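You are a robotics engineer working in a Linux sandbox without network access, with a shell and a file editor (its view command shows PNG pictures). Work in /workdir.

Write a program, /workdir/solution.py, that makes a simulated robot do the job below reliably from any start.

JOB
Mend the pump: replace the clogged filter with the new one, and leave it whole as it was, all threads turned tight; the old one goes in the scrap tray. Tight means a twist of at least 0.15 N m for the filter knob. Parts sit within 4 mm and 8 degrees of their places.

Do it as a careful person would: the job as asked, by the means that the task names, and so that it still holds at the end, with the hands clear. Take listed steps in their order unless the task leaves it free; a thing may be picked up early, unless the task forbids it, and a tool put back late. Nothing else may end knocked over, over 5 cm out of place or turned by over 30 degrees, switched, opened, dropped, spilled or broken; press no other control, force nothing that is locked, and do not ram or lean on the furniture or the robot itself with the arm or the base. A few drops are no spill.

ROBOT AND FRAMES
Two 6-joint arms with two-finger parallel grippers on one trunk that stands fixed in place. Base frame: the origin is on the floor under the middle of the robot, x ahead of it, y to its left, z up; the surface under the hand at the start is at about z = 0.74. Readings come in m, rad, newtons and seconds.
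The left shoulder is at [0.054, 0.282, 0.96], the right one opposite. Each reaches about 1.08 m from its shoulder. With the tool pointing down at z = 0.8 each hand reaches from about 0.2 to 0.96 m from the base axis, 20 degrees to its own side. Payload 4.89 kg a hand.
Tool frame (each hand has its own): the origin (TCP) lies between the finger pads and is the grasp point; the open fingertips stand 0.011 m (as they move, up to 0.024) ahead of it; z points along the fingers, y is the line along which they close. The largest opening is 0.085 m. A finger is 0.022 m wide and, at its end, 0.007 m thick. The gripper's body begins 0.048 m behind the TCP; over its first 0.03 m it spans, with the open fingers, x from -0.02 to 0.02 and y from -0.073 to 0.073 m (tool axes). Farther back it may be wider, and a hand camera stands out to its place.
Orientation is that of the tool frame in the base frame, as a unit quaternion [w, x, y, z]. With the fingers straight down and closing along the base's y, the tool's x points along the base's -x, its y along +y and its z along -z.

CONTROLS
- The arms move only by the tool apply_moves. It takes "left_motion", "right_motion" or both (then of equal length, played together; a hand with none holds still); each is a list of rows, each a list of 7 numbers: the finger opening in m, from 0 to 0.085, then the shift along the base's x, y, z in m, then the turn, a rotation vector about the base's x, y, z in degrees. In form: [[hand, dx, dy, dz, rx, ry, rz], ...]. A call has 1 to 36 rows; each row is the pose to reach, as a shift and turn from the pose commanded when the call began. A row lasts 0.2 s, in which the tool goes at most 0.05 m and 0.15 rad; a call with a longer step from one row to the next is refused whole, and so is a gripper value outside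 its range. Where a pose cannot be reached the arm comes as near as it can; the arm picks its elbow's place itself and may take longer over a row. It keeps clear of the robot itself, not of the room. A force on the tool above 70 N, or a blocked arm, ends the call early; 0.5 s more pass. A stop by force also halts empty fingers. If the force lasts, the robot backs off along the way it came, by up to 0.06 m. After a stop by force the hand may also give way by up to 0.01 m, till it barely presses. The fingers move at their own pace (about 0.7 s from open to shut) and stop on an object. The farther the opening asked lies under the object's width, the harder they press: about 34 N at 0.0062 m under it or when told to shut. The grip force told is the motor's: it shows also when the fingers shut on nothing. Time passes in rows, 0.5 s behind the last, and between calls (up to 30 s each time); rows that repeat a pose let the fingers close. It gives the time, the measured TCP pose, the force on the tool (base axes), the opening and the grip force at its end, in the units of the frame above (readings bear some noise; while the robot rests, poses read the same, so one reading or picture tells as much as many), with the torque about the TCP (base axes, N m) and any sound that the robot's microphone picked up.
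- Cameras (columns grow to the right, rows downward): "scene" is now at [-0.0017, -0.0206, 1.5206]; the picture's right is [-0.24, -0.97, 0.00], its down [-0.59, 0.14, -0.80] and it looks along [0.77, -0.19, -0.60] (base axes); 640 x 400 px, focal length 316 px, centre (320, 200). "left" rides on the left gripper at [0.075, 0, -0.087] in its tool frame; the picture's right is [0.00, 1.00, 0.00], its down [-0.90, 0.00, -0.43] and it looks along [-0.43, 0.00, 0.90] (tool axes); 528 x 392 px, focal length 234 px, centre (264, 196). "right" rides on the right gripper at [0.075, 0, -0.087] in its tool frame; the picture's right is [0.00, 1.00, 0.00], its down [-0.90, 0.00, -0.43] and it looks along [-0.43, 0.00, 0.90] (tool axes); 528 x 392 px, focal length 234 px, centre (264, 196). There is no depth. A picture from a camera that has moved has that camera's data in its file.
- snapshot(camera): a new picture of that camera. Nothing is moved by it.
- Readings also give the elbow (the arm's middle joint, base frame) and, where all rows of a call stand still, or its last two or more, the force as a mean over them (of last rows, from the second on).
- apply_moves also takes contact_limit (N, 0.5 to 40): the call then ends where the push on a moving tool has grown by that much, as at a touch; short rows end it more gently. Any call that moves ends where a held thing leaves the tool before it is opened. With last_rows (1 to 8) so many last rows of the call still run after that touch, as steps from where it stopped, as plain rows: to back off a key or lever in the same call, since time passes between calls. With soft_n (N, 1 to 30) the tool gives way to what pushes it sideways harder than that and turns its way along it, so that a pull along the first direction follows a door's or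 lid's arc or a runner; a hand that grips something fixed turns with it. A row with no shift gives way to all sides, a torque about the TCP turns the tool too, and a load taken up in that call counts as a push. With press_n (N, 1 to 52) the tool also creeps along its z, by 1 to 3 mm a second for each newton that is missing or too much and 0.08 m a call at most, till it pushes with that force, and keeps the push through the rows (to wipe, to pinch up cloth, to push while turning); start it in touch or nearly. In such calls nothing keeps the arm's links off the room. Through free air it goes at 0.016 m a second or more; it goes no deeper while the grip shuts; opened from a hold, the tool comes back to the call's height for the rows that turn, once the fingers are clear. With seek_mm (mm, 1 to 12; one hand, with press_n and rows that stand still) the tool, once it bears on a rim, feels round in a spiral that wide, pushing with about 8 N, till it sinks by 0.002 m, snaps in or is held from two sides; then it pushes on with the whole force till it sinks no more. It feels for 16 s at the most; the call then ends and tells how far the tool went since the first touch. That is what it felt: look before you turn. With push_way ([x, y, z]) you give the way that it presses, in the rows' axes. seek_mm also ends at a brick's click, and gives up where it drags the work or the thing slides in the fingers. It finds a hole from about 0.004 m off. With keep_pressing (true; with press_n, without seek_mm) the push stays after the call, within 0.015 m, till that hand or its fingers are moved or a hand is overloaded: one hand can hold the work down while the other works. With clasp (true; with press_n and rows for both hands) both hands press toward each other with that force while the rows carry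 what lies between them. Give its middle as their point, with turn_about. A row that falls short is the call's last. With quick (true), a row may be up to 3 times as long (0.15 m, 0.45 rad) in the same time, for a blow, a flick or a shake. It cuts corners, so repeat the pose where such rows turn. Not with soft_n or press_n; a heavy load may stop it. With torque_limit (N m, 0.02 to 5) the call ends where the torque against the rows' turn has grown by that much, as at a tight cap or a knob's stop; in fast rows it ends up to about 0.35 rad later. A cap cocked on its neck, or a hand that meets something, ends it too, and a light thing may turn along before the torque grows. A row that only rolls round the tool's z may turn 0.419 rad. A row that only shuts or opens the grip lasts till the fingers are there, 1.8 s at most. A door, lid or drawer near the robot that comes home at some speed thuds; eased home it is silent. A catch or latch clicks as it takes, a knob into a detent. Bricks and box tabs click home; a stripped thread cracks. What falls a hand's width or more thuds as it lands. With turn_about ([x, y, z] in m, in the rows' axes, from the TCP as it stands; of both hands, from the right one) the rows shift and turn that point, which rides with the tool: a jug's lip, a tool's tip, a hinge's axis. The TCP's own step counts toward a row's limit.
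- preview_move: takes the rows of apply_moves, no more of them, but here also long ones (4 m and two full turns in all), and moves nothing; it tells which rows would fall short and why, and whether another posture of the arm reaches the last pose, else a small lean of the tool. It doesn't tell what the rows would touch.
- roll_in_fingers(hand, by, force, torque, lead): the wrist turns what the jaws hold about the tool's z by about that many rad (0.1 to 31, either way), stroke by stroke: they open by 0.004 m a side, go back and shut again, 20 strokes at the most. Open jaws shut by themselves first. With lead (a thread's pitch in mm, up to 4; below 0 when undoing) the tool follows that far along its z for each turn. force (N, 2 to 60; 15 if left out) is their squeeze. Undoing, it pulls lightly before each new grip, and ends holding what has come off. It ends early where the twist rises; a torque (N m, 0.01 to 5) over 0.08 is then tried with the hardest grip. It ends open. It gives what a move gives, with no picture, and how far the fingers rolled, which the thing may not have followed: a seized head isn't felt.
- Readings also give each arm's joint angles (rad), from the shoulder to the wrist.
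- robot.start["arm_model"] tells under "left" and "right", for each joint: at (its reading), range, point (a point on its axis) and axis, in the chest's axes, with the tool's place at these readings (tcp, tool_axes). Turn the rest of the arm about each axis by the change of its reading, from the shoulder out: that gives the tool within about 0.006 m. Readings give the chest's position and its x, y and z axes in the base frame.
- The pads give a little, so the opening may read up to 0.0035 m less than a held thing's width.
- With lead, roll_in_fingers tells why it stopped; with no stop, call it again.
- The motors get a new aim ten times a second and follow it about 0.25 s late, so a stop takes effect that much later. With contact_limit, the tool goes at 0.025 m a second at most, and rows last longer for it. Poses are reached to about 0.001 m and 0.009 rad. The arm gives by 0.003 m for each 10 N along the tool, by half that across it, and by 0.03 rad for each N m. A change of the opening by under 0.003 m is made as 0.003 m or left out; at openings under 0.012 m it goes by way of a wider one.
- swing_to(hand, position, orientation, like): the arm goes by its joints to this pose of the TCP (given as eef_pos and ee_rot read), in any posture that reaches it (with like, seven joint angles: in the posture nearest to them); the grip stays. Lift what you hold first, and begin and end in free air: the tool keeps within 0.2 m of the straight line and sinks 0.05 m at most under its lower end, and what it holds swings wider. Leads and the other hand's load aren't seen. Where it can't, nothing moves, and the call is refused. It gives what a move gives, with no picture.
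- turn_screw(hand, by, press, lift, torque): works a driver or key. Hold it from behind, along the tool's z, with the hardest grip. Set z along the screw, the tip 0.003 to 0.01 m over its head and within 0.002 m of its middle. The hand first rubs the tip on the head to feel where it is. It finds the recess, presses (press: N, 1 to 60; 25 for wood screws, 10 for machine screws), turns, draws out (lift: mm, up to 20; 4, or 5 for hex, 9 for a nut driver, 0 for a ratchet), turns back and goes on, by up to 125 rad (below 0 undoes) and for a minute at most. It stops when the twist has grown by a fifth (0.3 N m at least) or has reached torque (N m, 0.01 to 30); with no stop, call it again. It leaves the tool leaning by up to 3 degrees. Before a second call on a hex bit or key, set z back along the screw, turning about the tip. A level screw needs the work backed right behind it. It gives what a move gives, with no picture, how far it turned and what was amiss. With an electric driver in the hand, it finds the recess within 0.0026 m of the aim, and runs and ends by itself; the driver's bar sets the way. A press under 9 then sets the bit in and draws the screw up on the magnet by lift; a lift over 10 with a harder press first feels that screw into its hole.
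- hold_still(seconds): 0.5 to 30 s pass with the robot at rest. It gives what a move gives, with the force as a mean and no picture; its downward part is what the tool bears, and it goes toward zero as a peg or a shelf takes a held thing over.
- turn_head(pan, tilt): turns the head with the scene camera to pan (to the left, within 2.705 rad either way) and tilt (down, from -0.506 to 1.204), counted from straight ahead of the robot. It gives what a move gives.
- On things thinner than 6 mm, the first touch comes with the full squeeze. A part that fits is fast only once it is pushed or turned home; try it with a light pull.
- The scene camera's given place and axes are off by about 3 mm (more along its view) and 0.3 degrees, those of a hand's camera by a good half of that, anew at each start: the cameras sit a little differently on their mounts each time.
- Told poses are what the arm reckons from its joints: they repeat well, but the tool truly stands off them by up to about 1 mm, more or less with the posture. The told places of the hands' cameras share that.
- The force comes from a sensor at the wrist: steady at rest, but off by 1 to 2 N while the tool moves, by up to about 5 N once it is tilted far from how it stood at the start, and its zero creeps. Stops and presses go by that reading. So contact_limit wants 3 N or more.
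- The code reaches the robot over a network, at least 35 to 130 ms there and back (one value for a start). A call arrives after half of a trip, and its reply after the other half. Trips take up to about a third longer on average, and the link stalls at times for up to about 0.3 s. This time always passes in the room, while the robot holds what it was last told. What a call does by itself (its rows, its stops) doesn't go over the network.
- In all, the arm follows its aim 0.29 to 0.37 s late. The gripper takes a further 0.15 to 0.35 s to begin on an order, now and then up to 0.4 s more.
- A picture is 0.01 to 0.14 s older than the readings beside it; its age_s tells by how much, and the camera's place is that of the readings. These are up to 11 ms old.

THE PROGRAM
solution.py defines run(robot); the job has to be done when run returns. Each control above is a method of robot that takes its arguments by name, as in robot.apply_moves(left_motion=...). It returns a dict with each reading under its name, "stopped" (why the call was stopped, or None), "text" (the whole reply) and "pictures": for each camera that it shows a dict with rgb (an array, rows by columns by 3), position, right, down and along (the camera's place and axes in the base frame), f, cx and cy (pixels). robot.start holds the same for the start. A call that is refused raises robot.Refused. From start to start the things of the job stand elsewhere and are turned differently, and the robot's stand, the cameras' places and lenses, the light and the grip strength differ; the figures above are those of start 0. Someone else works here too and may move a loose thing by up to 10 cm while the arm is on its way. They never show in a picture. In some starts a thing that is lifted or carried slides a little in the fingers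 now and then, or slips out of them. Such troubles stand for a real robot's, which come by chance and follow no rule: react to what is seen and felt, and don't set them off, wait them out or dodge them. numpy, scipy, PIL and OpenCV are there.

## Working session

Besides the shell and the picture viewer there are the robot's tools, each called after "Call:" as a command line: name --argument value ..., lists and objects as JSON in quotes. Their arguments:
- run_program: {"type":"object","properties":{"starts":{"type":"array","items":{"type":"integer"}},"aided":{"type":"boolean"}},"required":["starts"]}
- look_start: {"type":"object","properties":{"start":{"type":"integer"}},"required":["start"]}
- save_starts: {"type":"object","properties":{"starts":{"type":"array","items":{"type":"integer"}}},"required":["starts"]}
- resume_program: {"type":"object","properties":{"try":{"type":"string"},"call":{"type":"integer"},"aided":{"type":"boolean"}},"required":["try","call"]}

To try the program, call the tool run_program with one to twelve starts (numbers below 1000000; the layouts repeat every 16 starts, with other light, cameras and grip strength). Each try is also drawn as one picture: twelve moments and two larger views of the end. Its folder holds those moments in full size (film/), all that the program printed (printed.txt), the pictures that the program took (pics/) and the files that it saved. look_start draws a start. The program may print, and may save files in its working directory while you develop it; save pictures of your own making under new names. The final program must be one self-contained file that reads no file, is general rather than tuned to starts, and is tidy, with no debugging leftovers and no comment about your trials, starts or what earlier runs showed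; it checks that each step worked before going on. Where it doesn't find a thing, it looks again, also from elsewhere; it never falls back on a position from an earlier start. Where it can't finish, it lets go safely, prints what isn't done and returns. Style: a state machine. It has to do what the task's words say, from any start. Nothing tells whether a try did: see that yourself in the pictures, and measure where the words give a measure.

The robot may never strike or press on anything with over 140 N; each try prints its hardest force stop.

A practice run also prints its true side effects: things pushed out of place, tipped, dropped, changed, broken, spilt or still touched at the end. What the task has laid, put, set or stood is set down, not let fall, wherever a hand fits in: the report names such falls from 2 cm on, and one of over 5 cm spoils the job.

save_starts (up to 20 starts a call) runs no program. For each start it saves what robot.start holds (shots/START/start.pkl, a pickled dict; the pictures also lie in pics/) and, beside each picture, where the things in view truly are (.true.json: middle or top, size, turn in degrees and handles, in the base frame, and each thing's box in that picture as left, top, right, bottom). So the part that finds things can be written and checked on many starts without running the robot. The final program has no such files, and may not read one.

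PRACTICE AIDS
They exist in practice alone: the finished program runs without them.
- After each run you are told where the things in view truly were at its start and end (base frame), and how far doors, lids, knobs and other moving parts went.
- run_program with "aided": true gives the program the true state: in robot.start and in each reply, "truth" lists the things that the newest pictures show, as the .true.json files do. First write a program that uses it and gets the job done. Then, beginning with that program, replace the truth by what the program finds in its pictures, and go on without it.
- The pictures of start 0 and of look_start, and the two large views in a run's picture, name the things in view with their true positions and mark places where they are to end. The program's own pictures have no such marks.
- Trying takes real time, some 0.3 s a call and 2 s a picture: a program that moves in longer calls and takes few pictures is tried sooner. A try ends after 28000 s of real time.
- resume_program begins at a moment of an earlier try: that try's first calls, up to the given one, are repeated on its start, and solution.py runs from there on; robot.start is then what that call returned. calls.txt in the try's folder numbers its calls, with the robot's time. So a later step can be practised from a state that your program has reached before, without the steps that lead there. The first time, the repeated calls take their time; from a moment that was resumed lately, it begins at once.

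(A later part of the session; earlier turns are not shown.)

View /workdir/m1.png

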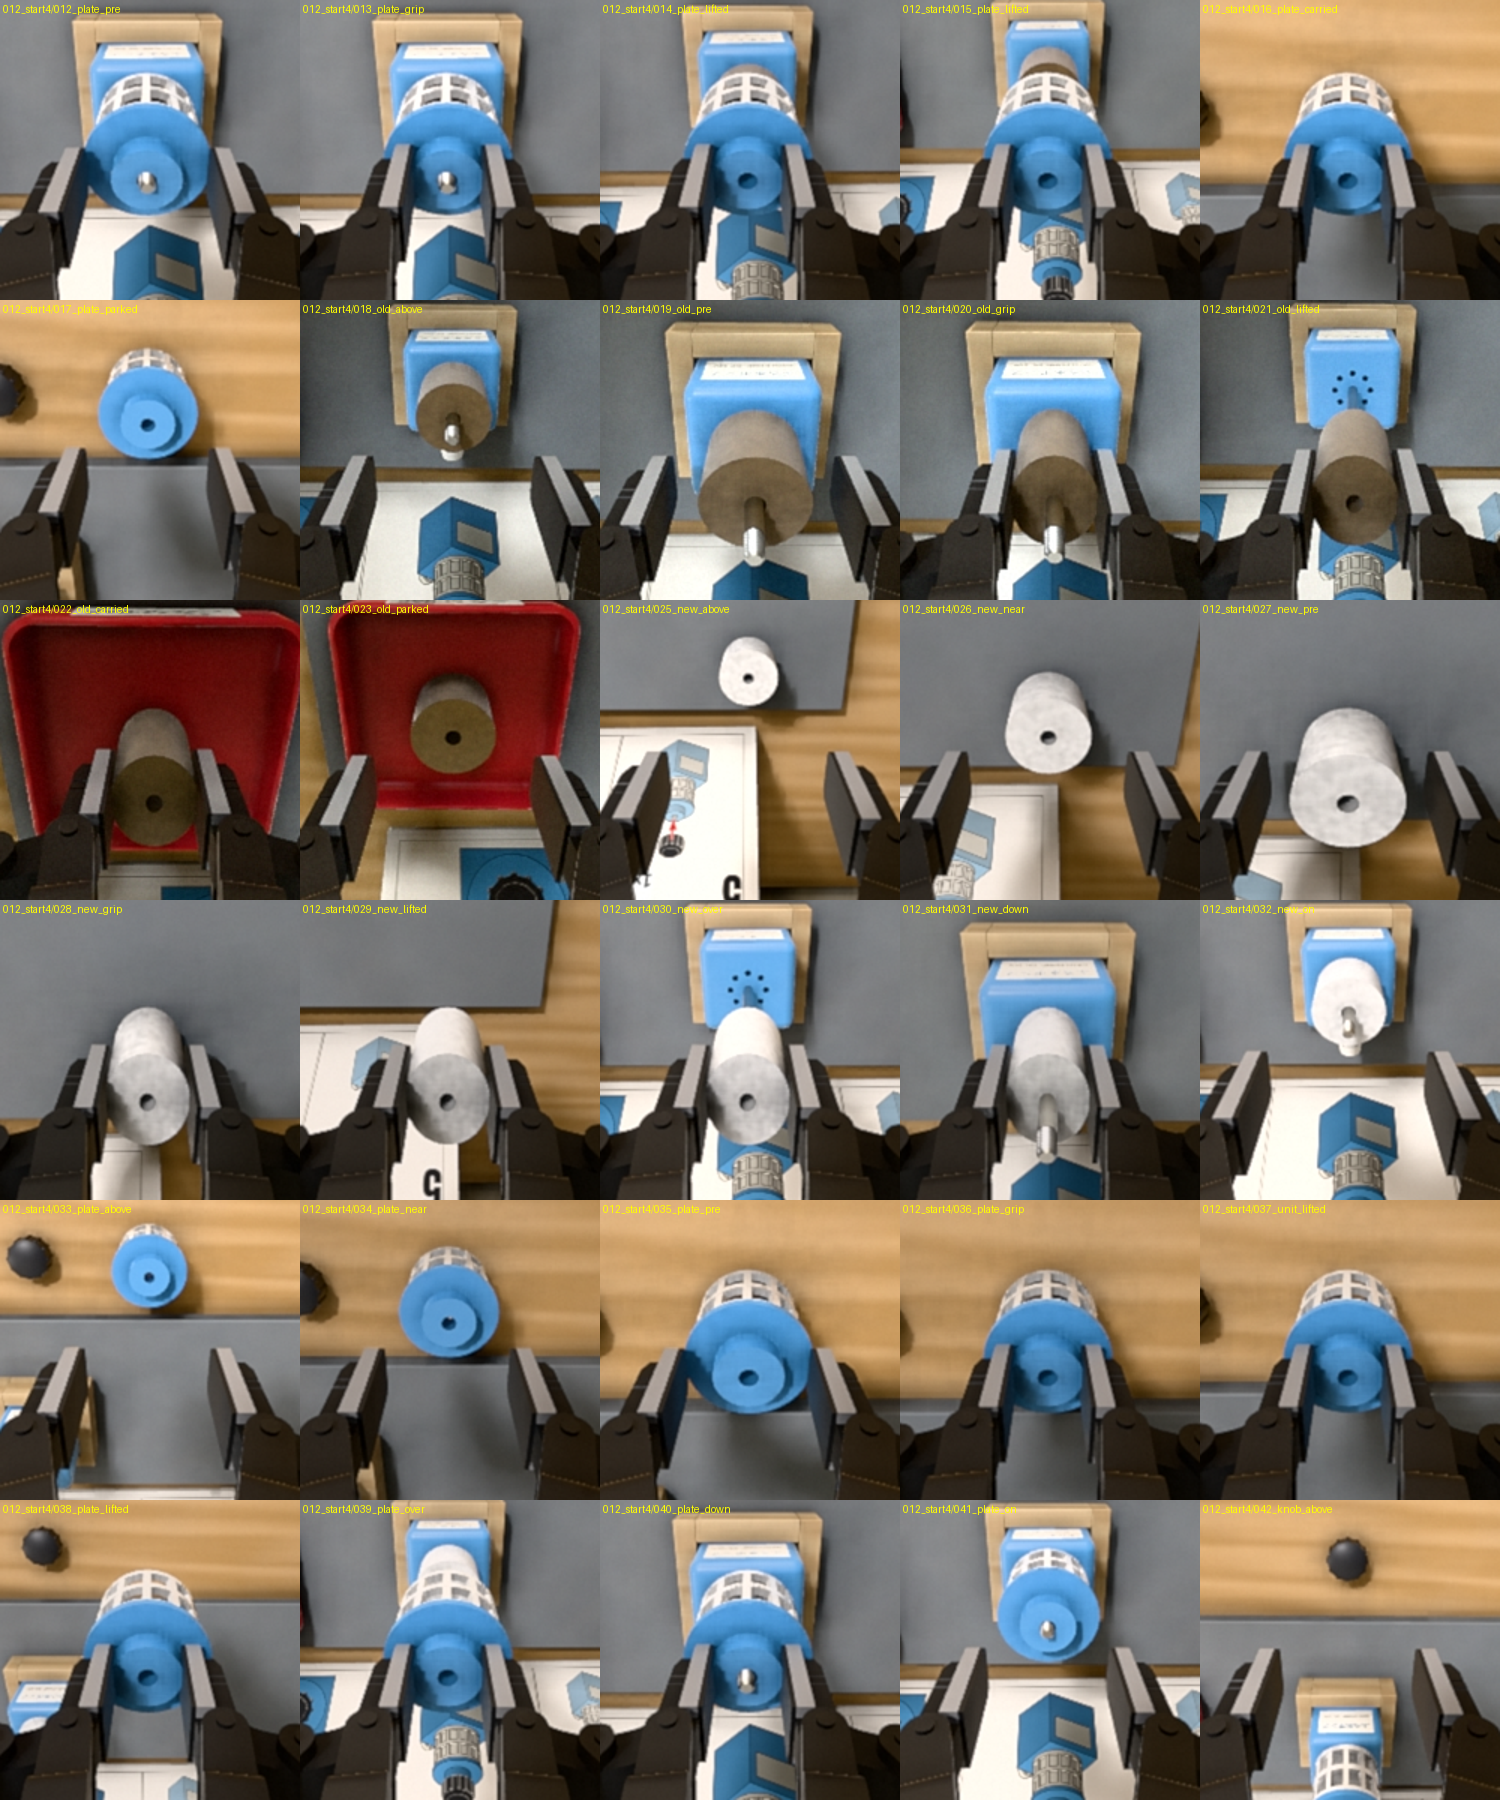

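View /workdir/m2.png

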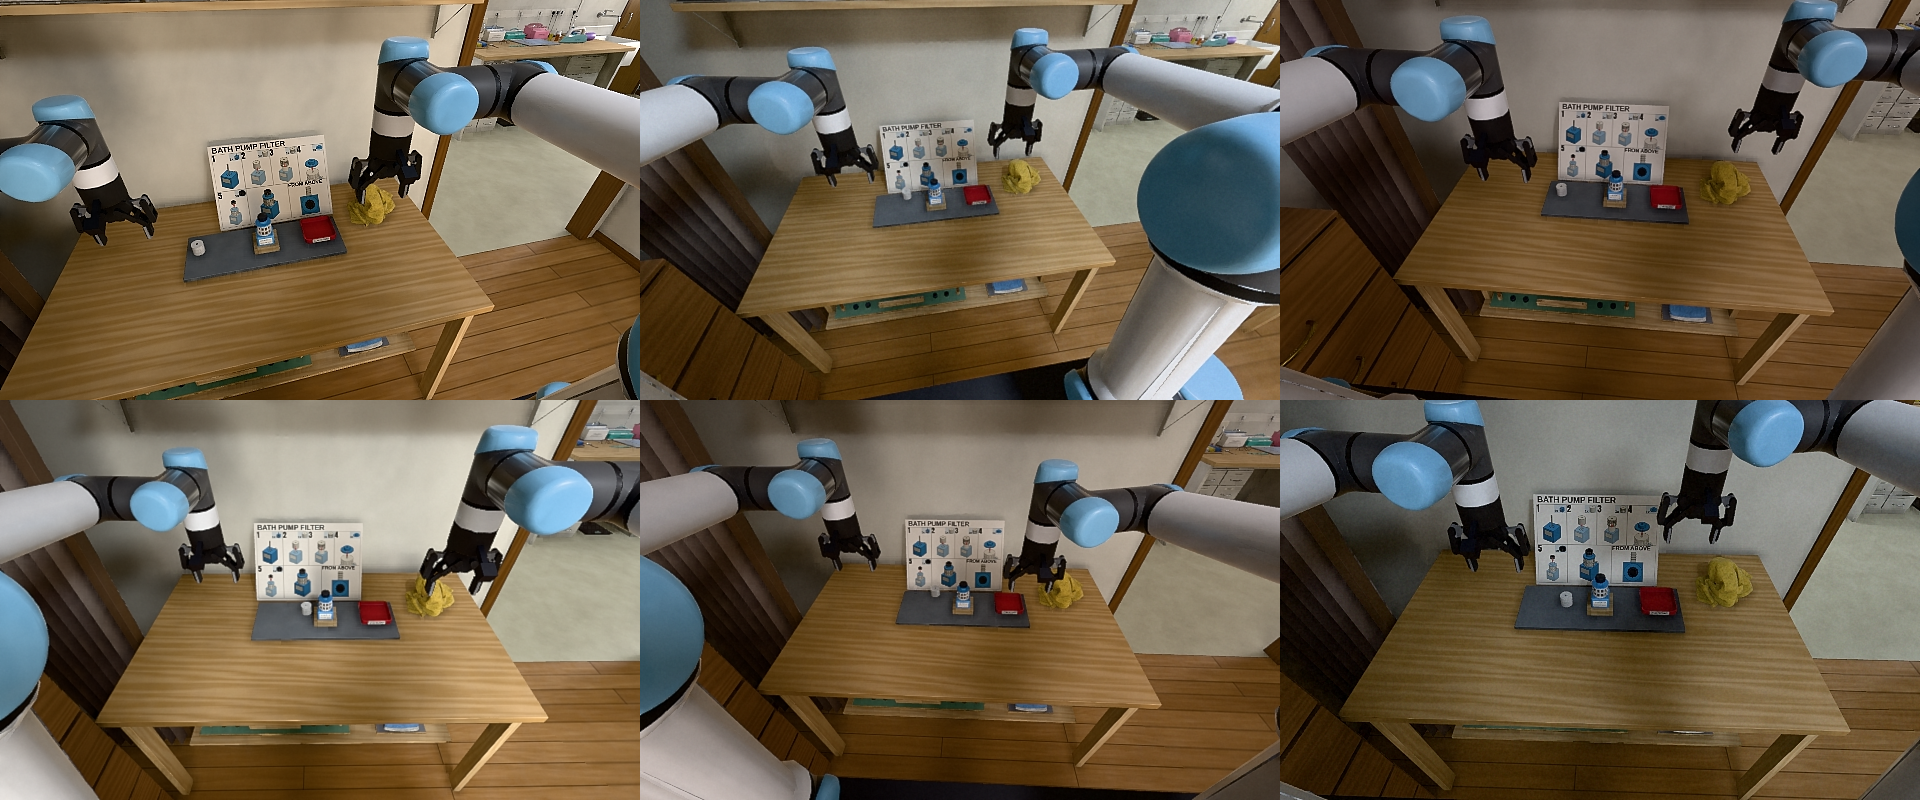

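```bash
cd /workdir; ls runs/012_start14 | tr '\n' ' '; cat > dev/at.py <<'E'
import sys,pickle,numpy as np
from PIL import Image, ImageDraw
NAMES = {'knob': 'filter knob', 'plate': 'filter end plate', 'cage': 'filter cage', 'old': 'clogged filter', 'new': 'new filter', 'tray': 'scrap tray', 'pump': 'bath water pump'}
# usage: at.py out scale cols half part:file ...
out=sys.argv[1]; sc=float(sys.argv[2]); cols=int(sys.argv[3]); h=int(sys.argv[4]); ims=[]
for a in sys.argv[5:]:
    n,f=a.split(':'); d=pickle.load(open(f,'rb')); p=d['pic']; t=d['truth']
    if isinstance(t,list): t={x['name']:x for x in t}
    c=np.array(t[NAMES[n]]['centre'])-p['position']; z=c@p['along']
    u,v=p['cx']+p['f']*(c@p['right'])/z,p['cy']+p['f']*(c@p['down'])/z
    i=Image.fromarray(p['rgb']).crop((int(u-h),int(v-h),int(u+h),int(v+h))).resize((int(2*h*sc),)*2,Image.BICUBIC)
    ImageDraw.Draw(i).text((3,3),'/'.join(f.split('/')[-2:])[-36:-4]+' %s'%t[NAMES[n]]['tilt'],fill=(255,255,0)); ims.append(i)
w=ims[0].width
W=Image.new('RGB',(w*cols,w*((len(ims)+cols-1)//cols)))
for k,i in enumerate(ims): W.paste(i,((k%cols)*w,(k//cols)*w))
W.save(out)
E
python dev/at.py m1.png 4 5 40 $(for f in runs/012_start2/009* runs/012_start2/01[023]* runs/012_start14/*lost*.pkl runs/012_start4/010* runs/012_start4/04[234]*; do echo knob:$f; done) plate:runs/008_start14/017_plate_lost2.pkl cage:runs/008_start14/017_plate_lost2.pkl; ls runs/012_start3 | tr '\n' ' '
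```

```text
001_survey.pkl 002_survey_scene.pkl 003_pump0.pkl 004_pump1.pkl 005_pump2.pkl 006_knob_pre.pkl 007_knob_grip.pkl 008_knob_lifted.pkl 009_knob_lost.pkl 010_knob_lost_survey.pkl 011_knob_lost_scene.pkl 012_knob_lost2.pkl 013_knob_lost3.pkl calls.txt film film.png pics printed.txt solution.py 001_survey.pkl 002_survey_scene.pkl 003_pump0.pkl 004_pump1.pkl 005_pump2.pkl 006_knob_pre.pkl 007_knob_grip.pkl 008_knob_lifted.pkl 009_knob_carried.pkl 010_knob_parked.pkl 011_plate_above.pkl 012_plate_pre.pkl 013_plate_grip.pkl 014_plate_lifted.pkl 015_plate_carried.pkl 016_plate_parked.pkl 017_cage_above.pkl 018_cage_pre.pkl 019_cage_grip.pkl 020_cage_lifted.pkl 021_cage_carried.pkl 022_cage_parked.pkl 023_old_above.pkl 024_old_pre.pkl 025_old_grip.pkl 026_old_lifted.pkl 027_old_carried.pkl 028_old_parked.pkl 029_mid_scene.pkl 030_new_above.pkl 031_new_near.pkl 032_new_pre.pkl 033_new_grip.pkl 034_new_lost.pkl 035_new_lost_survey.pkl 036_new_lost_scene.pkl 037_new_lost2.pkl 038_new_lost3.pkl 039_new_above.pkl 040_new_near.pkl 041_new_pre.pkl 042_new_grip.pkl 043_new_lifted.pkl 044_new_over.pkl 045_new_blocked.pkl 046_new_down.pkl 047_new_on.pkl 048_cage_above.pkl 049_cage_near.pkl 050_cage_above.pkl 051_cage_near.pkl 052_cage_pre.pkl 053_cage_grip.pkl 054_cage_lifted.pkl 055_cage_over.pkl 056_cage_blocked.pkl 057_cage_down.pkl 058_cage_on.pkl 059_plate_above.pkl 060_plate_near.pkl 061_plate_pre.pkl 062_plate_grip.pkl 063_plate_lifted.pkl 064_plate_over.pkl 065_plate_blocked.pkl 066_plate_down.pkl 067_plate_on.pkl 068_knob_above.pkl 069_knob_near.pkl 070_knob_pre.pkl 071_knob_grip.pkl 072_knob_lifted.pkl 073_knob_over.pkl 074_knob_down.pkl 075_end.pkl 076_end2.pkl calls.txt film film.png pics printed.txt solution.py 
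```

View /workdir/m1.png

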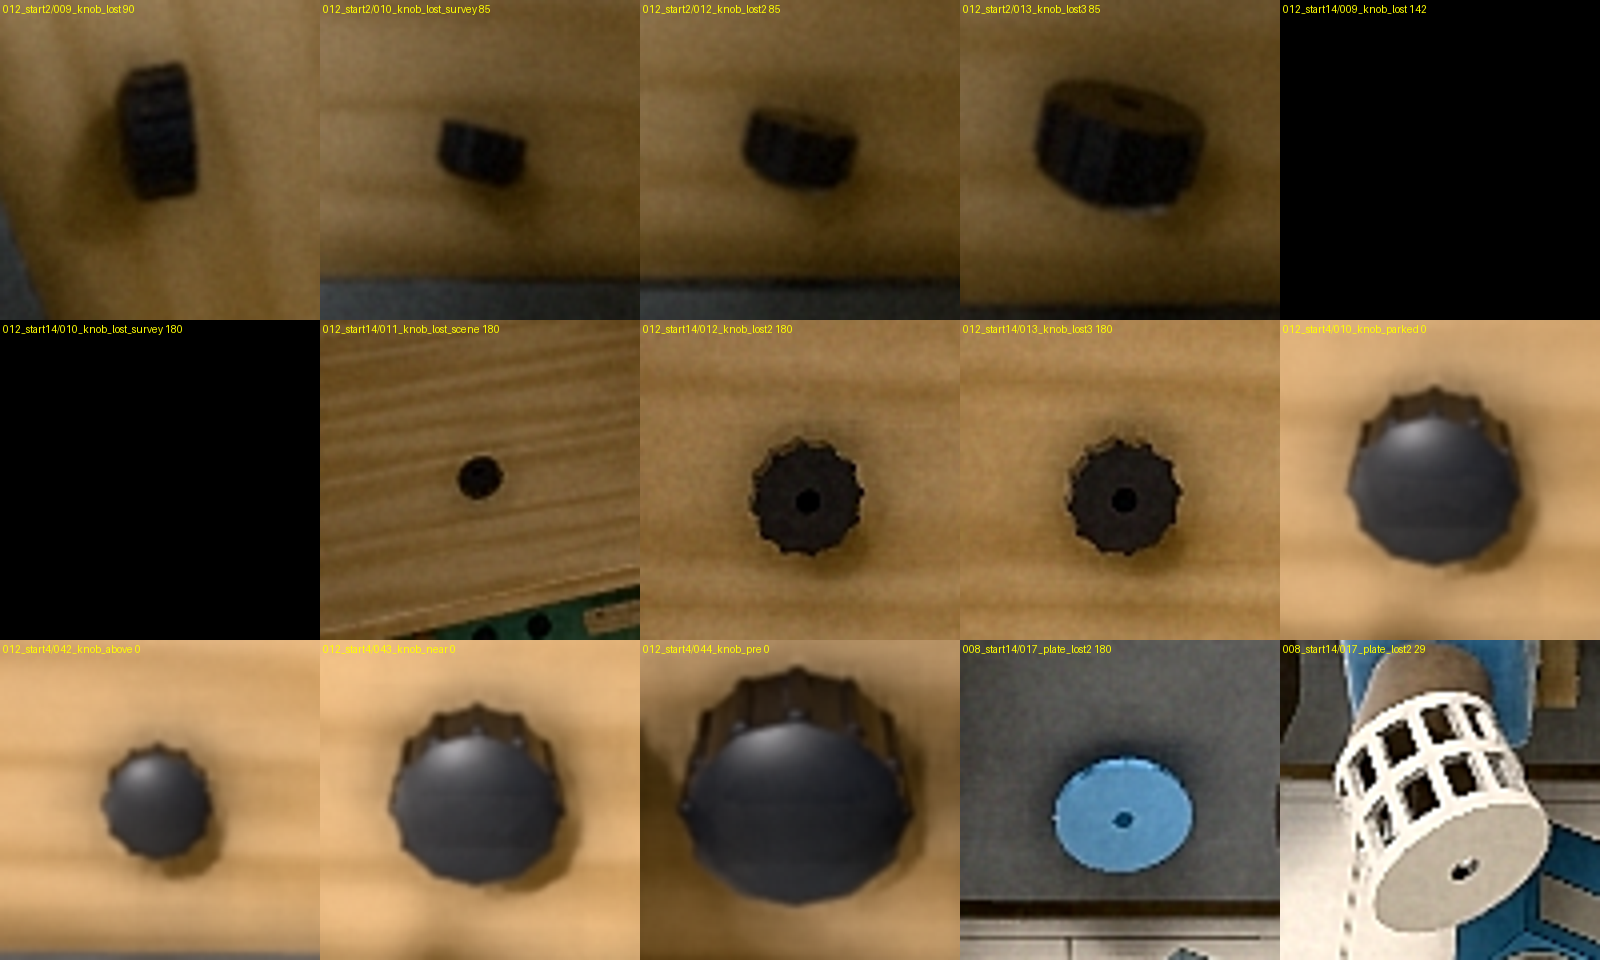

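```bash
cd /workdir; for d in runs/008_* runs/012_*; do echo "== $d"; grep -E "SLIDE|MOVED|LOST|STUCK" $d/printed.txt | cut -c1-150 | sed 's/ tcp.*//' | head -14; done | cut -c1-120
```

```text
== runs/008_start1
!! MOVED t 145.6 knob [ 0.781 -0.03   0.877] -> [ 0.781 -0.03   0.884] tilt 0 right [ 0.7812 -0.0298  0.9003]
!! MOVED t 233.7 new [ 0.782 -0.029  0.887] -> [ 0.781 -0.031  0.831] tilt 0 left [ 0.7814 -0.0297  0.9053]
== runs/008_start11
!! MOVED t 148.2 knob [0.781 0.12  0.877] -> [0.781 0.119 0.884] tilt 2 left [0.781  0.1194 0.9031]
!! SLIDE t 208.8 old [-0.1 -0.1  7.7] tilt 2 at [0.781, 0.119, 0.885]
!! SLIDE t 210.7 old [3.5 3.7 9.6] tilt 40 at [0.788, 0.048, 0.882]
!! MOVED t 210.7 new [0.852 0.291 0.771] -> [0.858 0.237 0.771] tilt 0 left [0.7911 0.0435 0.9177]
!! MOVED t 210.7 tray [ 0.801 -0.065  0.765] -> [ 0.806 -0.118  0.765] tilt 0 left [0.7911 0.0435 0.9177]
!! MOVED t 210.7 pump [0.795 0.12  0.812] -> [0.801 0.063 0.814] tilt 4 left [0.7911 0.0435 0.9177]
!! SLIDE t 211.9 old [  6.6 -38.3 107.2] tilt 180 at [0.789, 0.0, 0.771]
!! LOST old {'name': 'clogged filter', 'centre': [0.789, 0.0, 0.771], 'size': [0.038, 0.038, 0.034], 'yaw': 107.0, 'tilt
== runs/008_start14
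!! MOVED t 144.7 knob [ 0.831 -0.03   0.877] -> [ 0.832 -0.03   0.885] tilt 2 right [ 0.831  -0.0293  0.9034]
!! MOVED t 164.8 cage [ 0.831 -0.03   0.833] -> [ 0.831 -0.03   0.856] tilt 0 right [ 0.8306 -0.0302  0.9043]
!! SLIDE t 166.3 plate [-128.7   60.   121.8] tilt 180 at [0.87, 0.086, 0.761]
!! MOVED t 166.3 cage [ 0.831 -0.03   0.856] -> [ 0.835 -0.021  0.856] tilt 30 right [0.7405 0.0259 0.9041]
!! LOST plate {'name': 'filter end plate', 'centre': [0.87, 0.086, 0.761], 'size': [0.05, 0.05, 0.014], 'yaw': 172.0, 't
== runs/008_start5
!! MOVED t 144.2 knob [ 0.731 -0.03   0.877] -> [ 0.732 -0.03   0.884] tilt 1 right [ 0.7317 -0.0298  0.9026]
!! SLIDE t 148.7 knob [ -4.5 -11.1 121.9] tilt 0 at [0.661, -0.029, 0.763]
!! LOST knob {'name': 'filter knob', 'centre': [0.661, -0.029, 0.763], 'size': [0.03, 0.03, 0.018], 'yaw': 8.0, 'tilt': 
!! MOVED t 155.1 knob [ 0.661 -0.029  0.763] -> [ 0.663 -0.023  0.763] tilt 0 right [ 0.6614 -0.0292  0.8249]
!! MOVED t 156.5 knob [ 0.663 -0.023  0.763] -> [0.685 0.047 0.763] tilt 0 right [ 0.6613 -0.0292  0.9152]
== runs/012_start10
!! MOVED t 145.4 knob [ 0.731 -0.03   0.877] -> [ 0.732 -0.03   0.884] tilt 1 right [ 0.7318 -0.0296  0.9016]
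!! MOVED t 167.9 cage [ 0.731 -0.031  0.833] -> [ 0.731 -0.031  0.863] tilt 0 right [ 0.7307 -0.0308  0.9101]
!! STUCK
!! MOVED t 169.4 cage [ 0.731 -0.031  0.863] -> [ 0.731 -0.031  0.901] tilt 0 right [ 0.7307 -0.0306  0.9485]
!! STUCK
!! MOVED t 172.0 cage [ 0.731 -0.031  0.901] -> [0.586 0.059 0.901] tilt 0 right [0.5859 0.0593 0.9488]
!! MOVED t 174.1 cage [0.586 0.059 0.901] -> [0.586 0.06  0.774] tilt 0 right [0.585 0.06  0.822]
!! MOVED t 176.3 cage [0.586 0.06  0.774] -> [0.586 0.06  0.759] tilt 0 right [0.5849 0.0601 0.8064]
!! MOVED t 238.2 cage [0.586 0.06  0.759] -> [0.586 0.06  0.774] tilt 0 right [0.586  0.0598 0.8214]
!! STILL STUCK
!! MOVED t 240.3 cage [0.586 0.06  0.774] -> [0.585 0.06  0.901] tilt 0 right [0.5856 0.0595 0.9489]
!! MOVED t 242.9 cage [0.585 0.06  0.901] -> [ 0.73  -0.03   0.901] tilt 0 right [ 0.7309 -0.0303  0.9486]
!! MOVED t 248.6 cage [ 0.73  -0.03   0.901] -> [ 0.73  -0.03   0.833] tilt 0 right [ 0.731  -0.03    0.8805]
== runs/012_start11
!! MOVED t 147.4 knob [0.781 0.12  0.877] -> [0.781 0.12  0.884] tilt 2 left [0.7807 0.1196 0.904 ]
!! MOVED t 169.7 cage [0.781 0.12  0.833] -> [0.781 0.12  0.863] tilt 0 left [0.7806 0.1198 0.9104]
!! STUCK
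!! MOVED t 171.3 cage [0.781 0.12  0.863] -> [0.781 0.12  0.901] tilt 0 left [0.7808 0.12   0.9487]
!! STUCK
!! MOVED t 174.0 cage [0.781 0.12  0.901] -> [0.636 0.21  0.901] tilt 0 left [0.6357 0.2101 0.9486]
!! MOVED t 176.1 cage [0.636 0.21  0.901] -> [0.636 0.21  0.774] tilt 0 left [0.6361 0.2098 0.8215]
!! MOVED t 178.4 cage [0.636 0.21  0.774] -> [0.636 0.21  0.759] tilt 0 left [0.6358 0.2098 0.8063]
!! MOVED t 238.0 cage [0.636 0.21  0.759] -> [0.636 0.21  0.774] tilt 0 left [0.6358 0.21   0.8214]
!! STILL STUCK
!! MOVED t 240.3 cage [0.636 0.21  0.774] -> [0.636 0.21  0.901] tilt 0 left [0.6358 0.2101 0.9488]
!! MOVED t 242.9 cage [0.636 0.21  0.901] -> [0.781 0.12  0.901] tilt 0 left [0.7802 0.1202 0.9488]
!! MOVED t 248.8 cage [0.781 0.12  0.901] -> [0.782 0.12  0.833] tilt 0 left [0.7809 0.1199 0.8806]
== runs/012_start12
!! MOVED t 146.9 knob [0.781 0.02  0.877] -> [0.781 0.019 0.885] tilt 1 left [0.781  0.0192 0.9026]
== runs/012_start13
!! MOVED t 148.7 knob [ 0.781 -0.03   0.877] -> [ 0.781 -0.03   0.884] tilt 1 right [ 0.7805 -0.0303  0.9024]
!! SLIDE t 271.3 new [-0.1  0.5 -2.7] tilt 0 at [0.781, -0.03, 0.831]
== runs/012_start14
!! MOVED t 144.8 knob [ 0.831 -0.03   0.877] -> [ 0.831 -0.03   0.884] tilt 1 right [ 0.8313 -0.03    0.9025]
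!! SLIDE t 151.4 knob [159.8 144.5 130.2] tilt 97 at [0.529, 0.115, 0.758]
!! LOST knob {'name': 'filter knob', 'centre': [0.529, 0.115, 0.758], 'size': [0.03, 0.03, 0.018], 'yaw': 159.0, 'tilt':
!! MOVED t 152.3 knob [0.529 0.115 0.758] -> [0.543 0.257 0.749] tilt 180 right [ 0.6866 -0.0301  0.9299]
== runs/012_start2
!! MOVED t 148.3 knob [ 0.731 -0.03   0.877] -> [ 0.731 -0.032  0.884] tilt 2 right [ 0.7306 -0.0317  0.9034]
!! SLIDE t 153.1 knob [ 51.4  32.8 135.8] tilt 94 at [0.594, -0.066, 0.755]
!! LOST knob {'name': 'filter knob', 'centre': [0.594, -0.066, 0.755], 'size': [0.03, 0.03, 0.018], 'yaw': 85.0, 'tilt':
!! MOVED t 154.1 knob [ 0.594 -0.066  0.755] -> [ 0.593 -0.053  0.755] tilt 85 right [ 0.6437 -0.0309  0.9294]
== runs/012_start3
!! MOVED t 145.8 knob [ 0.831 -0.03   0.877] -> [ 0.831 -0.029  0.884] tilt 2 right [ 0.8304 -0.0283  0.9021]
!! SLIDE t 235.7 new [ 4.6  0.2 14.5] tilt 0 at [0.896, 0.093, 0.771]
!! SLIDE t 237.2 new [21.2 -0.2 80.3] tilt 0 at [0.896, 0.093, 0.771]
!! LOST new {'name': 'new filter', 'centre': [0.896, 0.093, 0.771], 'size': [0.038, 0.038, 0.034], 'yaw': 22.0, 'tilt': 
!! SLIDE t 272.7 new [ 1.5  0.6 -0.8] tilt 3 at [0.835, -0.03, 0.832]
!! MOVED t 283.9 cage [ 0.686 -0.12   0.759] -> [ 0.634 -0.082  0.759] tilt 0 right [ 0.6861 -0.1198  0.8225]
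== runs/012_start4
!! MOVED t 147.8 knob [0.781 0.07  0.877] -> [0.782 0.07  0.885] tilt 1 left [0.7815 0.071  0.9037]
!! MOVED t 171.1 cage [0.781 0.07  0.833] -> [0.781 0.07  0.863] tilt 0 left [0.7811 0.0698 0.9107]
!! STUCK
!! MOVED t 172.9 cage [0.781 0.07  0.863] -> [0.781 0.07  0.901] tilt 0 left [0.781  0.07   0.9483]
!! STUCK
!! MOVED t 175.7 cage [0.781 0.07  0.901] -> [0.636 0.16  0.901] tilt 0 left [0.6361 0.1601 0.9481]
!! MOVED t 177.9 cage [0.636 0.16  0.901] -> [0.637 0.16  0.774] tilt 0 left [0.6364 0.16   0.8217]
!! MOVED t 180.3 cage [0.637 0.16  0.774] -> [0.636 0.16  0.759] tilt 0 left [0.6361 0.1599 0.8063]
!! MOVED t 251.1 cage [0.636 0.16  0.759] -> [0.636 0.16  0.774] tilt 0 left [0.6375 0.1597 0.8218]
!! STILL STUCK
!! MOVED t 253.4 cage [0.636 0.16  0.774] -> [0.636 0.16  0.901] tilt 0 left [0.6372 0.1599 0.9483]
!! MOVED t 257.0 cage [0.636 0.16  0.901] -> [0.78  0.07  0.901] tilt 0 left [0.7811 0.07   0.9484]
!! MOVED t 263.0 cage [0.78  0.07  0.901] -> [0.78  0.07  0.833] tilt 0 left [0.7811 0.0702 0.8804]
== runs/012_start6
!! MOVED t 149.2 knob [0.831 0.02  0.877] -> [0.831 0.021 0.884] tilt 0 left [0.8313 0.0209 0.9012]
!! LOST plate {'name': 'filter end plate', 'centre': [0.831, 0.02, 0.889], 'size': [0.05, 0.05, 0.014], 'yaw': -90.0, 't
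!! MOVED t 172.8 plate [0.831 0.02  0.889] -> [0.832 0.021 0.859] tilt 0 left [0.8309 0.02   0.93  ]
!! MOVED t 269.9 new [0.831 0.02  0.879] -> [0.83  0.02  0.831] tilt 0 left [0.8311 0.0202 0.8975]
== runs/012_start7
!! MOVED t 147.9 knob [0.781 0.02  0.877] -> [0.781 0.019 0.884] tilt 2 left [0.781  0.0196 0.9028]
== runs/012_start8
!! MOVED t 150.5 knob [0.831 0.02  0.877] -> [0.831 0.02  0.884] tilt 1 left [0.8315 0.0194 0.9024]
!! MOVED t 173.6 cage [0.831 0.02  0.833] -> [0.83  0.02  0.862] tilt 0 left [0.8307 0.0201 0.91  ]
!! STUCK
!! MOVED t 175.4 cage [0.83  0.02  0.862] -> [0.83  0.02  0.901] tilt 0 left [0.8304 0.0201 0.9485]
!! STUCK
!! MOVED t 178.2 cage [0.83  0.02  0.901] -> [0.686 0.111 0.901] tilt 0 left [0.6864 0.1104 0.9484]
!! MOVED t 180.4 cage [0.686 0.111 0.901] -> [0.687 0.11  0.774] tilt 0 left [0.687  0.1095 0.8222]
!! MOVED t 182.9 cage [0.687 0.11  0.774] -> [0.686 0.11  0.759] tilt 0 left [0.6863 0.1093 0.8068]
!! MOVED t 259.2 cage [0.686 0.11  0.759] -> [0.686 0.11  0.774] tilt 0 left [0.6862 0.1102 0.8217]
!! STILL STUCK
!! MOVED t 261.6 cage [0.686 0.11  0.774] -> [0.686 0.11  0.901] tilt 0 left [0.6856 0.1103 0.9486]
!! MOVED t 264.4 cage [0.686 0.11  0.901] -> [0.831 0.02  0.9  ] tilt 0 left [0.8312 0.0202 0.9482]
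!! MOVED t 270.4 cage [0.831 0.02  0.9  ] -> [0.831 0.02  0.833] tilt 0 left [0.8312 0.0196 0.8807]
== runs/012_start9
!! MOVED t 145.0 knob [ 0.781 -0.03   0.877] -> [ 0.782 -0.029  0.884] tilt 2 right [ 0.7815 -0.0296  0.9017]
!! SLIDE t 151.8 knob [-0.9  1.4  0.1] tilt 2 at [0.636, -0.03, 0.891]
!! MOVED t 167.2 cage [ 0.78  -0.03   0.833] -> [ 0.78  -0.03   0.863] tilt 0 right [ 0.7802 -0.0303  0.911 ]
!! STUCK
!! MOVED t 168.7 cage [ 0.78  -0.03   0.863] -> [ 0.78  -0.03   0.901] tilt 0 right [ 0.7799 -0.0299  0.9485]
!! STUCK
!! MOVED t 171.2 cage [ 0.78  -0.03   0.901] -> [0.636 0.061 0.901] tilt 0 right [0.6359 0.0602 0.9486]
!! MOVED t 173.3 cage [0.636 0.061 0.901] -> [0.637 0.06  0.774] tilt 0 right [0.6362 0.0591 0.8218]
!! MOVED t 175.6 cage [0.637 0.06  0.774] -> [0.636 0.06  0.759] tilt 0 right [0.6356 0.0594 0.8067]
!! SLIDE t 220.5 new [-0.4 -0.1  0.1] tilt 3 at [0.782, -0.03, 0.887]
!! SLIDE t 224.2 new [-0.1  0.  -0.9] tilt 8 at [0.783, -0.03, 0.881]
!! MOVED t 228.0 new [ 0.783 -0.03   0.88 ] -> [ 0.78  -0.03   0.831] tilt 0 left [ 0.7765 -0.0299  0.9001]
```

```bash
cd /workdir; cat > dev/data.py <<'E'
import pickle,glob,numpy as np
NAMES = {'knob': 'filter knob', 'plate': 'filter end plate', 'cage': 'filter cage', 'old': 'clogged filter', 'new': 'new filter', 'tray': 'scrap tray', 'pump': 'bath water pump'}
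RUNS=sorted(glob.glob('/workdir/runs/008_*')+glob.glob('/workdir/runs/012_*'))
def load(f):
    d=pickle.load(open(f,'rb')); t=d['truth']
    if isinstance(t,list): t={x['name']:x for x in t}
    d['t']={n:t[m] for n,m in NAMES.items() if m in t}; d['f']=f; d['name']='/'.join(f.split('/')[-2:])[:-4]
    return d
def each(pat,runs=None):
    for r in runs or RUNS:
        for f in sorted(glob.glob(r+'/*'+pat+'.pkl')): yield load(f)
def proj(p,X):
    c=np.asarray(X,float)-p['position']; z=c@p['along']
    return np.stack([p['cx']+p['f']*(c@p['right'])/z,p['cy']+p['f']*(c@p['down'])/z],-1)
E
cat > /tmp/c.py <<'E'
import sys; sys.path.insert(0,'/workdir/dev')
from data import *
def col(d,X):
    u,v=proj(d['pic'],X).round().astype(int); a=d['pic']['rgb'][v-1:v+2,u-1:u+2].reshape(-1,3).astype(float)
    return np.median(a,0) if len(a) else np.zeros(3)
def fmt(c): return '%3d %3d %3d'%tuple(c)
print('run wood | board | new | plate | knob | tray')
for pat in ('_survey','old_parked','old_above','new_near','cage_near'):
  print(pat)
  for d in each(pat):
    if 'lost' in d['f']: continue
    t=d['t']; P=np.array(t['pump']['centre'])-[.014,0,0]; P[2]=0
    if pat=='_survey':
        X=[P+[-.13,0,.74],P+[-.07,.05,.754],np.array(t['new']['centre'])+[0,.011,.017],P+[-.02,0,.856],P+[0,0,.884],np.array(t['tray']['centre'])]
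    elif pat=='old_parked': X=[np.array(t['old']['centre'])+[0,.011,.017],np.array(t['old']['centre'])+[-.019,0,0],np.array(t['tray']['centre'])+[-.07,0,-.011]]
    elif pat=='old_above': X=[np.array(t['old']['centre'])+[0,.011,.017],np.array(t['old']['centre'])+[-.019,0,0],P+[-.07,.05,.754],P+[-.13,0,.74]]
    elif pat=='new_near': X=[np.array(t['new']['centre'])+[0,.011,.017],np.array(t['new']['centre'])+[-.019,0,0],np.array(t['new']['centre'])+[-.04,0,-.017]]
    else: X=[np.array(t['cage']['centre'])+[0,.011,.019],np.array(t['cage']['centre'])+[-.05,0,-.019]]
    print(d['name'][:11].ljust(11),d['side'][0],' | '.join(fmt(col(d,x)) for x in X))
E
python /tmp/c.py
```

```text
run wood | board | new | plate | knob | tray
_survey
008_start1/ r 148 116  71 |  67  68  65 | 211 206 197 |  38 103 146 |  41  38  34 | 149  26  25
008_start11 l 236 202 152 | 130 142 155 | 240 251 255 |  85 177 255 |  52  55  63 | 205  37  51
008_start14 r 151 113  65 |  75  73  68 | 193 186 166 |  41 106 151 |  50  45  37 | 161  31  28
008_start5/ r 105  78  45 |  25  24  21 | 113 108 105 |  10  57  90 |  16  12  14 | 120  10  21
012_start10 r 118  91  51 |  37  37  34 | 139 138 137 |  16  71 107 |  18  15  16 | 134  14  24
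012_start11 l 237 203 153 | 131 143 155 | 240 249 255 |  82 177 255 |  51  55  63 | 205  37  51
012_start12 l 137 106  66 |  76  78  82 | 159 157 157 |  33  93 142 |  29  25  26 | 129  14  19
012_start13 r 123  90  46 |  58  52  43 | 178 171 164 |  23  73 107 |  31  24  20 | 120  13  14
012_start14 r 151 113  65 |  75  73  68 | 193 186 166 |  41 106 151 |  50  45  37 | 161  31  28
012_start2/ r 104  78  37 |  25  26  20 | 155 157 156 |   9  59  90 |  13  14  12 | 128   9  18
012_start3/ r 121  87  39 |  59  58  56 | 199 198 198 |  35 105 154 |  34  32  34 | 156  21  29
012_start4/ l 225 180 124 | 129 132 132 | 249 242 231 |  78 156 216 |  61  59  58 | 202  42  46
012_start6/ l 166 130  90 |  87  88  93 | 177 171 169 |  42 105 156 |  30  27  30 | 123  12  16
012_start7/ l 160 129  88 |  91  97 103 | 190 191 193 |  45 111 169 |  37  36  40 | 148  23  31
012_start8/ l 185 146 101 | 101 100 106 |  76  67  63 |  47 113 172 |  43  37  34 | 134  20  19
012_start9/ r 145 111  61 |  64  61  57 | 200 193 187 |  37 103 151 |  43  38  37 | 171  27  33
old_parked
008_start1/ r  61  43  13 |  45  34  24 |  66  65  64
008_start5/ r  46  29   6 |  44  28  21 |  62  65  74
012_start10 r  53  37   9 |  51  37  28 |  69  73  80
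012_start11 l  98  83  60 |  95  83  81 | 101 110 121
012_start12 r  64  46  13 |  53  37  24 |  57  53  51
012_start13 r  63  43   9 |  62  42  22 |  55  51  49
012_start3/ r  69  51  20 |  54  37  22 |  36  31  23
012_start4/ r  90  71  34 |  71  60  45 |  69  68  65
012_start6/ r  67  45  17 |  52  31  15 |  39  31  30
012_start7/ r  81  59  29 |  93  77  71 |  76  73  77
012_start8/ r  82  59  25 | 113  88  62 |  63  56  51
012_start9/ r  64  44  11 |  72  55  42 |  67  65  65
old_above
008_start1/ r  78  57  25 | 151 140 130 |  68  69  67 |  45  32  27
008_start11 l  99  82  57 | 156 151 142 | 117 127 140 |  65  46  13
008_start5/ r  42  27   3 |  81  65  52 |  31  31  31 |  32  18   2
012_start10 r  52  37   9 |  82  72  59 |  41  41  41 |  27  16   1
012_start11 l 103  85  61 | 155 148 144 | 123 134 147 |  65  46  11
012_start12 r  66  47  20 | 114 101  90 |  58  54  53 |  34  21   0
012_start13 r  65  45  15 | 136 114  93 |  63  57  47 |  46  30   6
012_start3/ r  85  69  44 | 146 131 121 |  65  65  64 |  59  40   6
012_start4/ r  99  81  51 | 161 151 142 |  99 105 107 |  47  32   7
012_start6/ r  84  60  34 | 130 109  95 |  68  66  70 | 186 172 164
012_start7/ r  83  61  35 | 159 144 137 |  79  80  82 |  48  30   7
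012_start8/ r  84  64  38 | 162 140 120 |  77  77  78 | 238 222 206
012_start9/ r  82  60  30 | 149 132 118 |  60  56  53 |  68  46   8
new_near
008_start1/ l 229 230 223 | 254 254 255 | 119 125 127
008_start5/ r 102  97  95 | 104  97  94 |  19  16  18
012_start10 r 150 153 155 | 141 144 146 |  27  29  31
012_start11 l 214 222 231 | 173 180 185 |  95 106 118
012_start12 l 163 161 162 | 168 167 170 |  70  73  77
012_start13 l 175 167 160 | 200 187 175 |  82  83  84
012_start3/ l 230 230 229 | 219 214 209 | 108 114 121
012_start3/ l 215 212 213 | 201 197 192 | 101 106 112
012_start4/ l 228 221 215 | 198 192 189 | 111 114 116
012_start6/ l 160 156 156 | 161 155 157 |  76  78  84
012_start7/ l 175 176 181 | 184 185 191 |  74  80  88
012_start8/ l 182 178 176 | 226 216 211 |  83  85  89
012_start9/ l 171 162 154 | 209 206 202 |  89  92  97
cage_near
008_start1/ r 208 202 190 | 168 129  76
008_start5/ r 165 160 159 | 132  98  55
012_start12 l 185 181 178 | 123  92  46
012_start13 r 190 177 161 | 150 111  60
012_start3/ r 156 144 129 | 148 114  70
012_start3/ r 176 166 154 | 169 131  84
012_start6/ l 197 190 188 | 134  99  56
012_start7/ l 208 206 206 | 139 107  62
```

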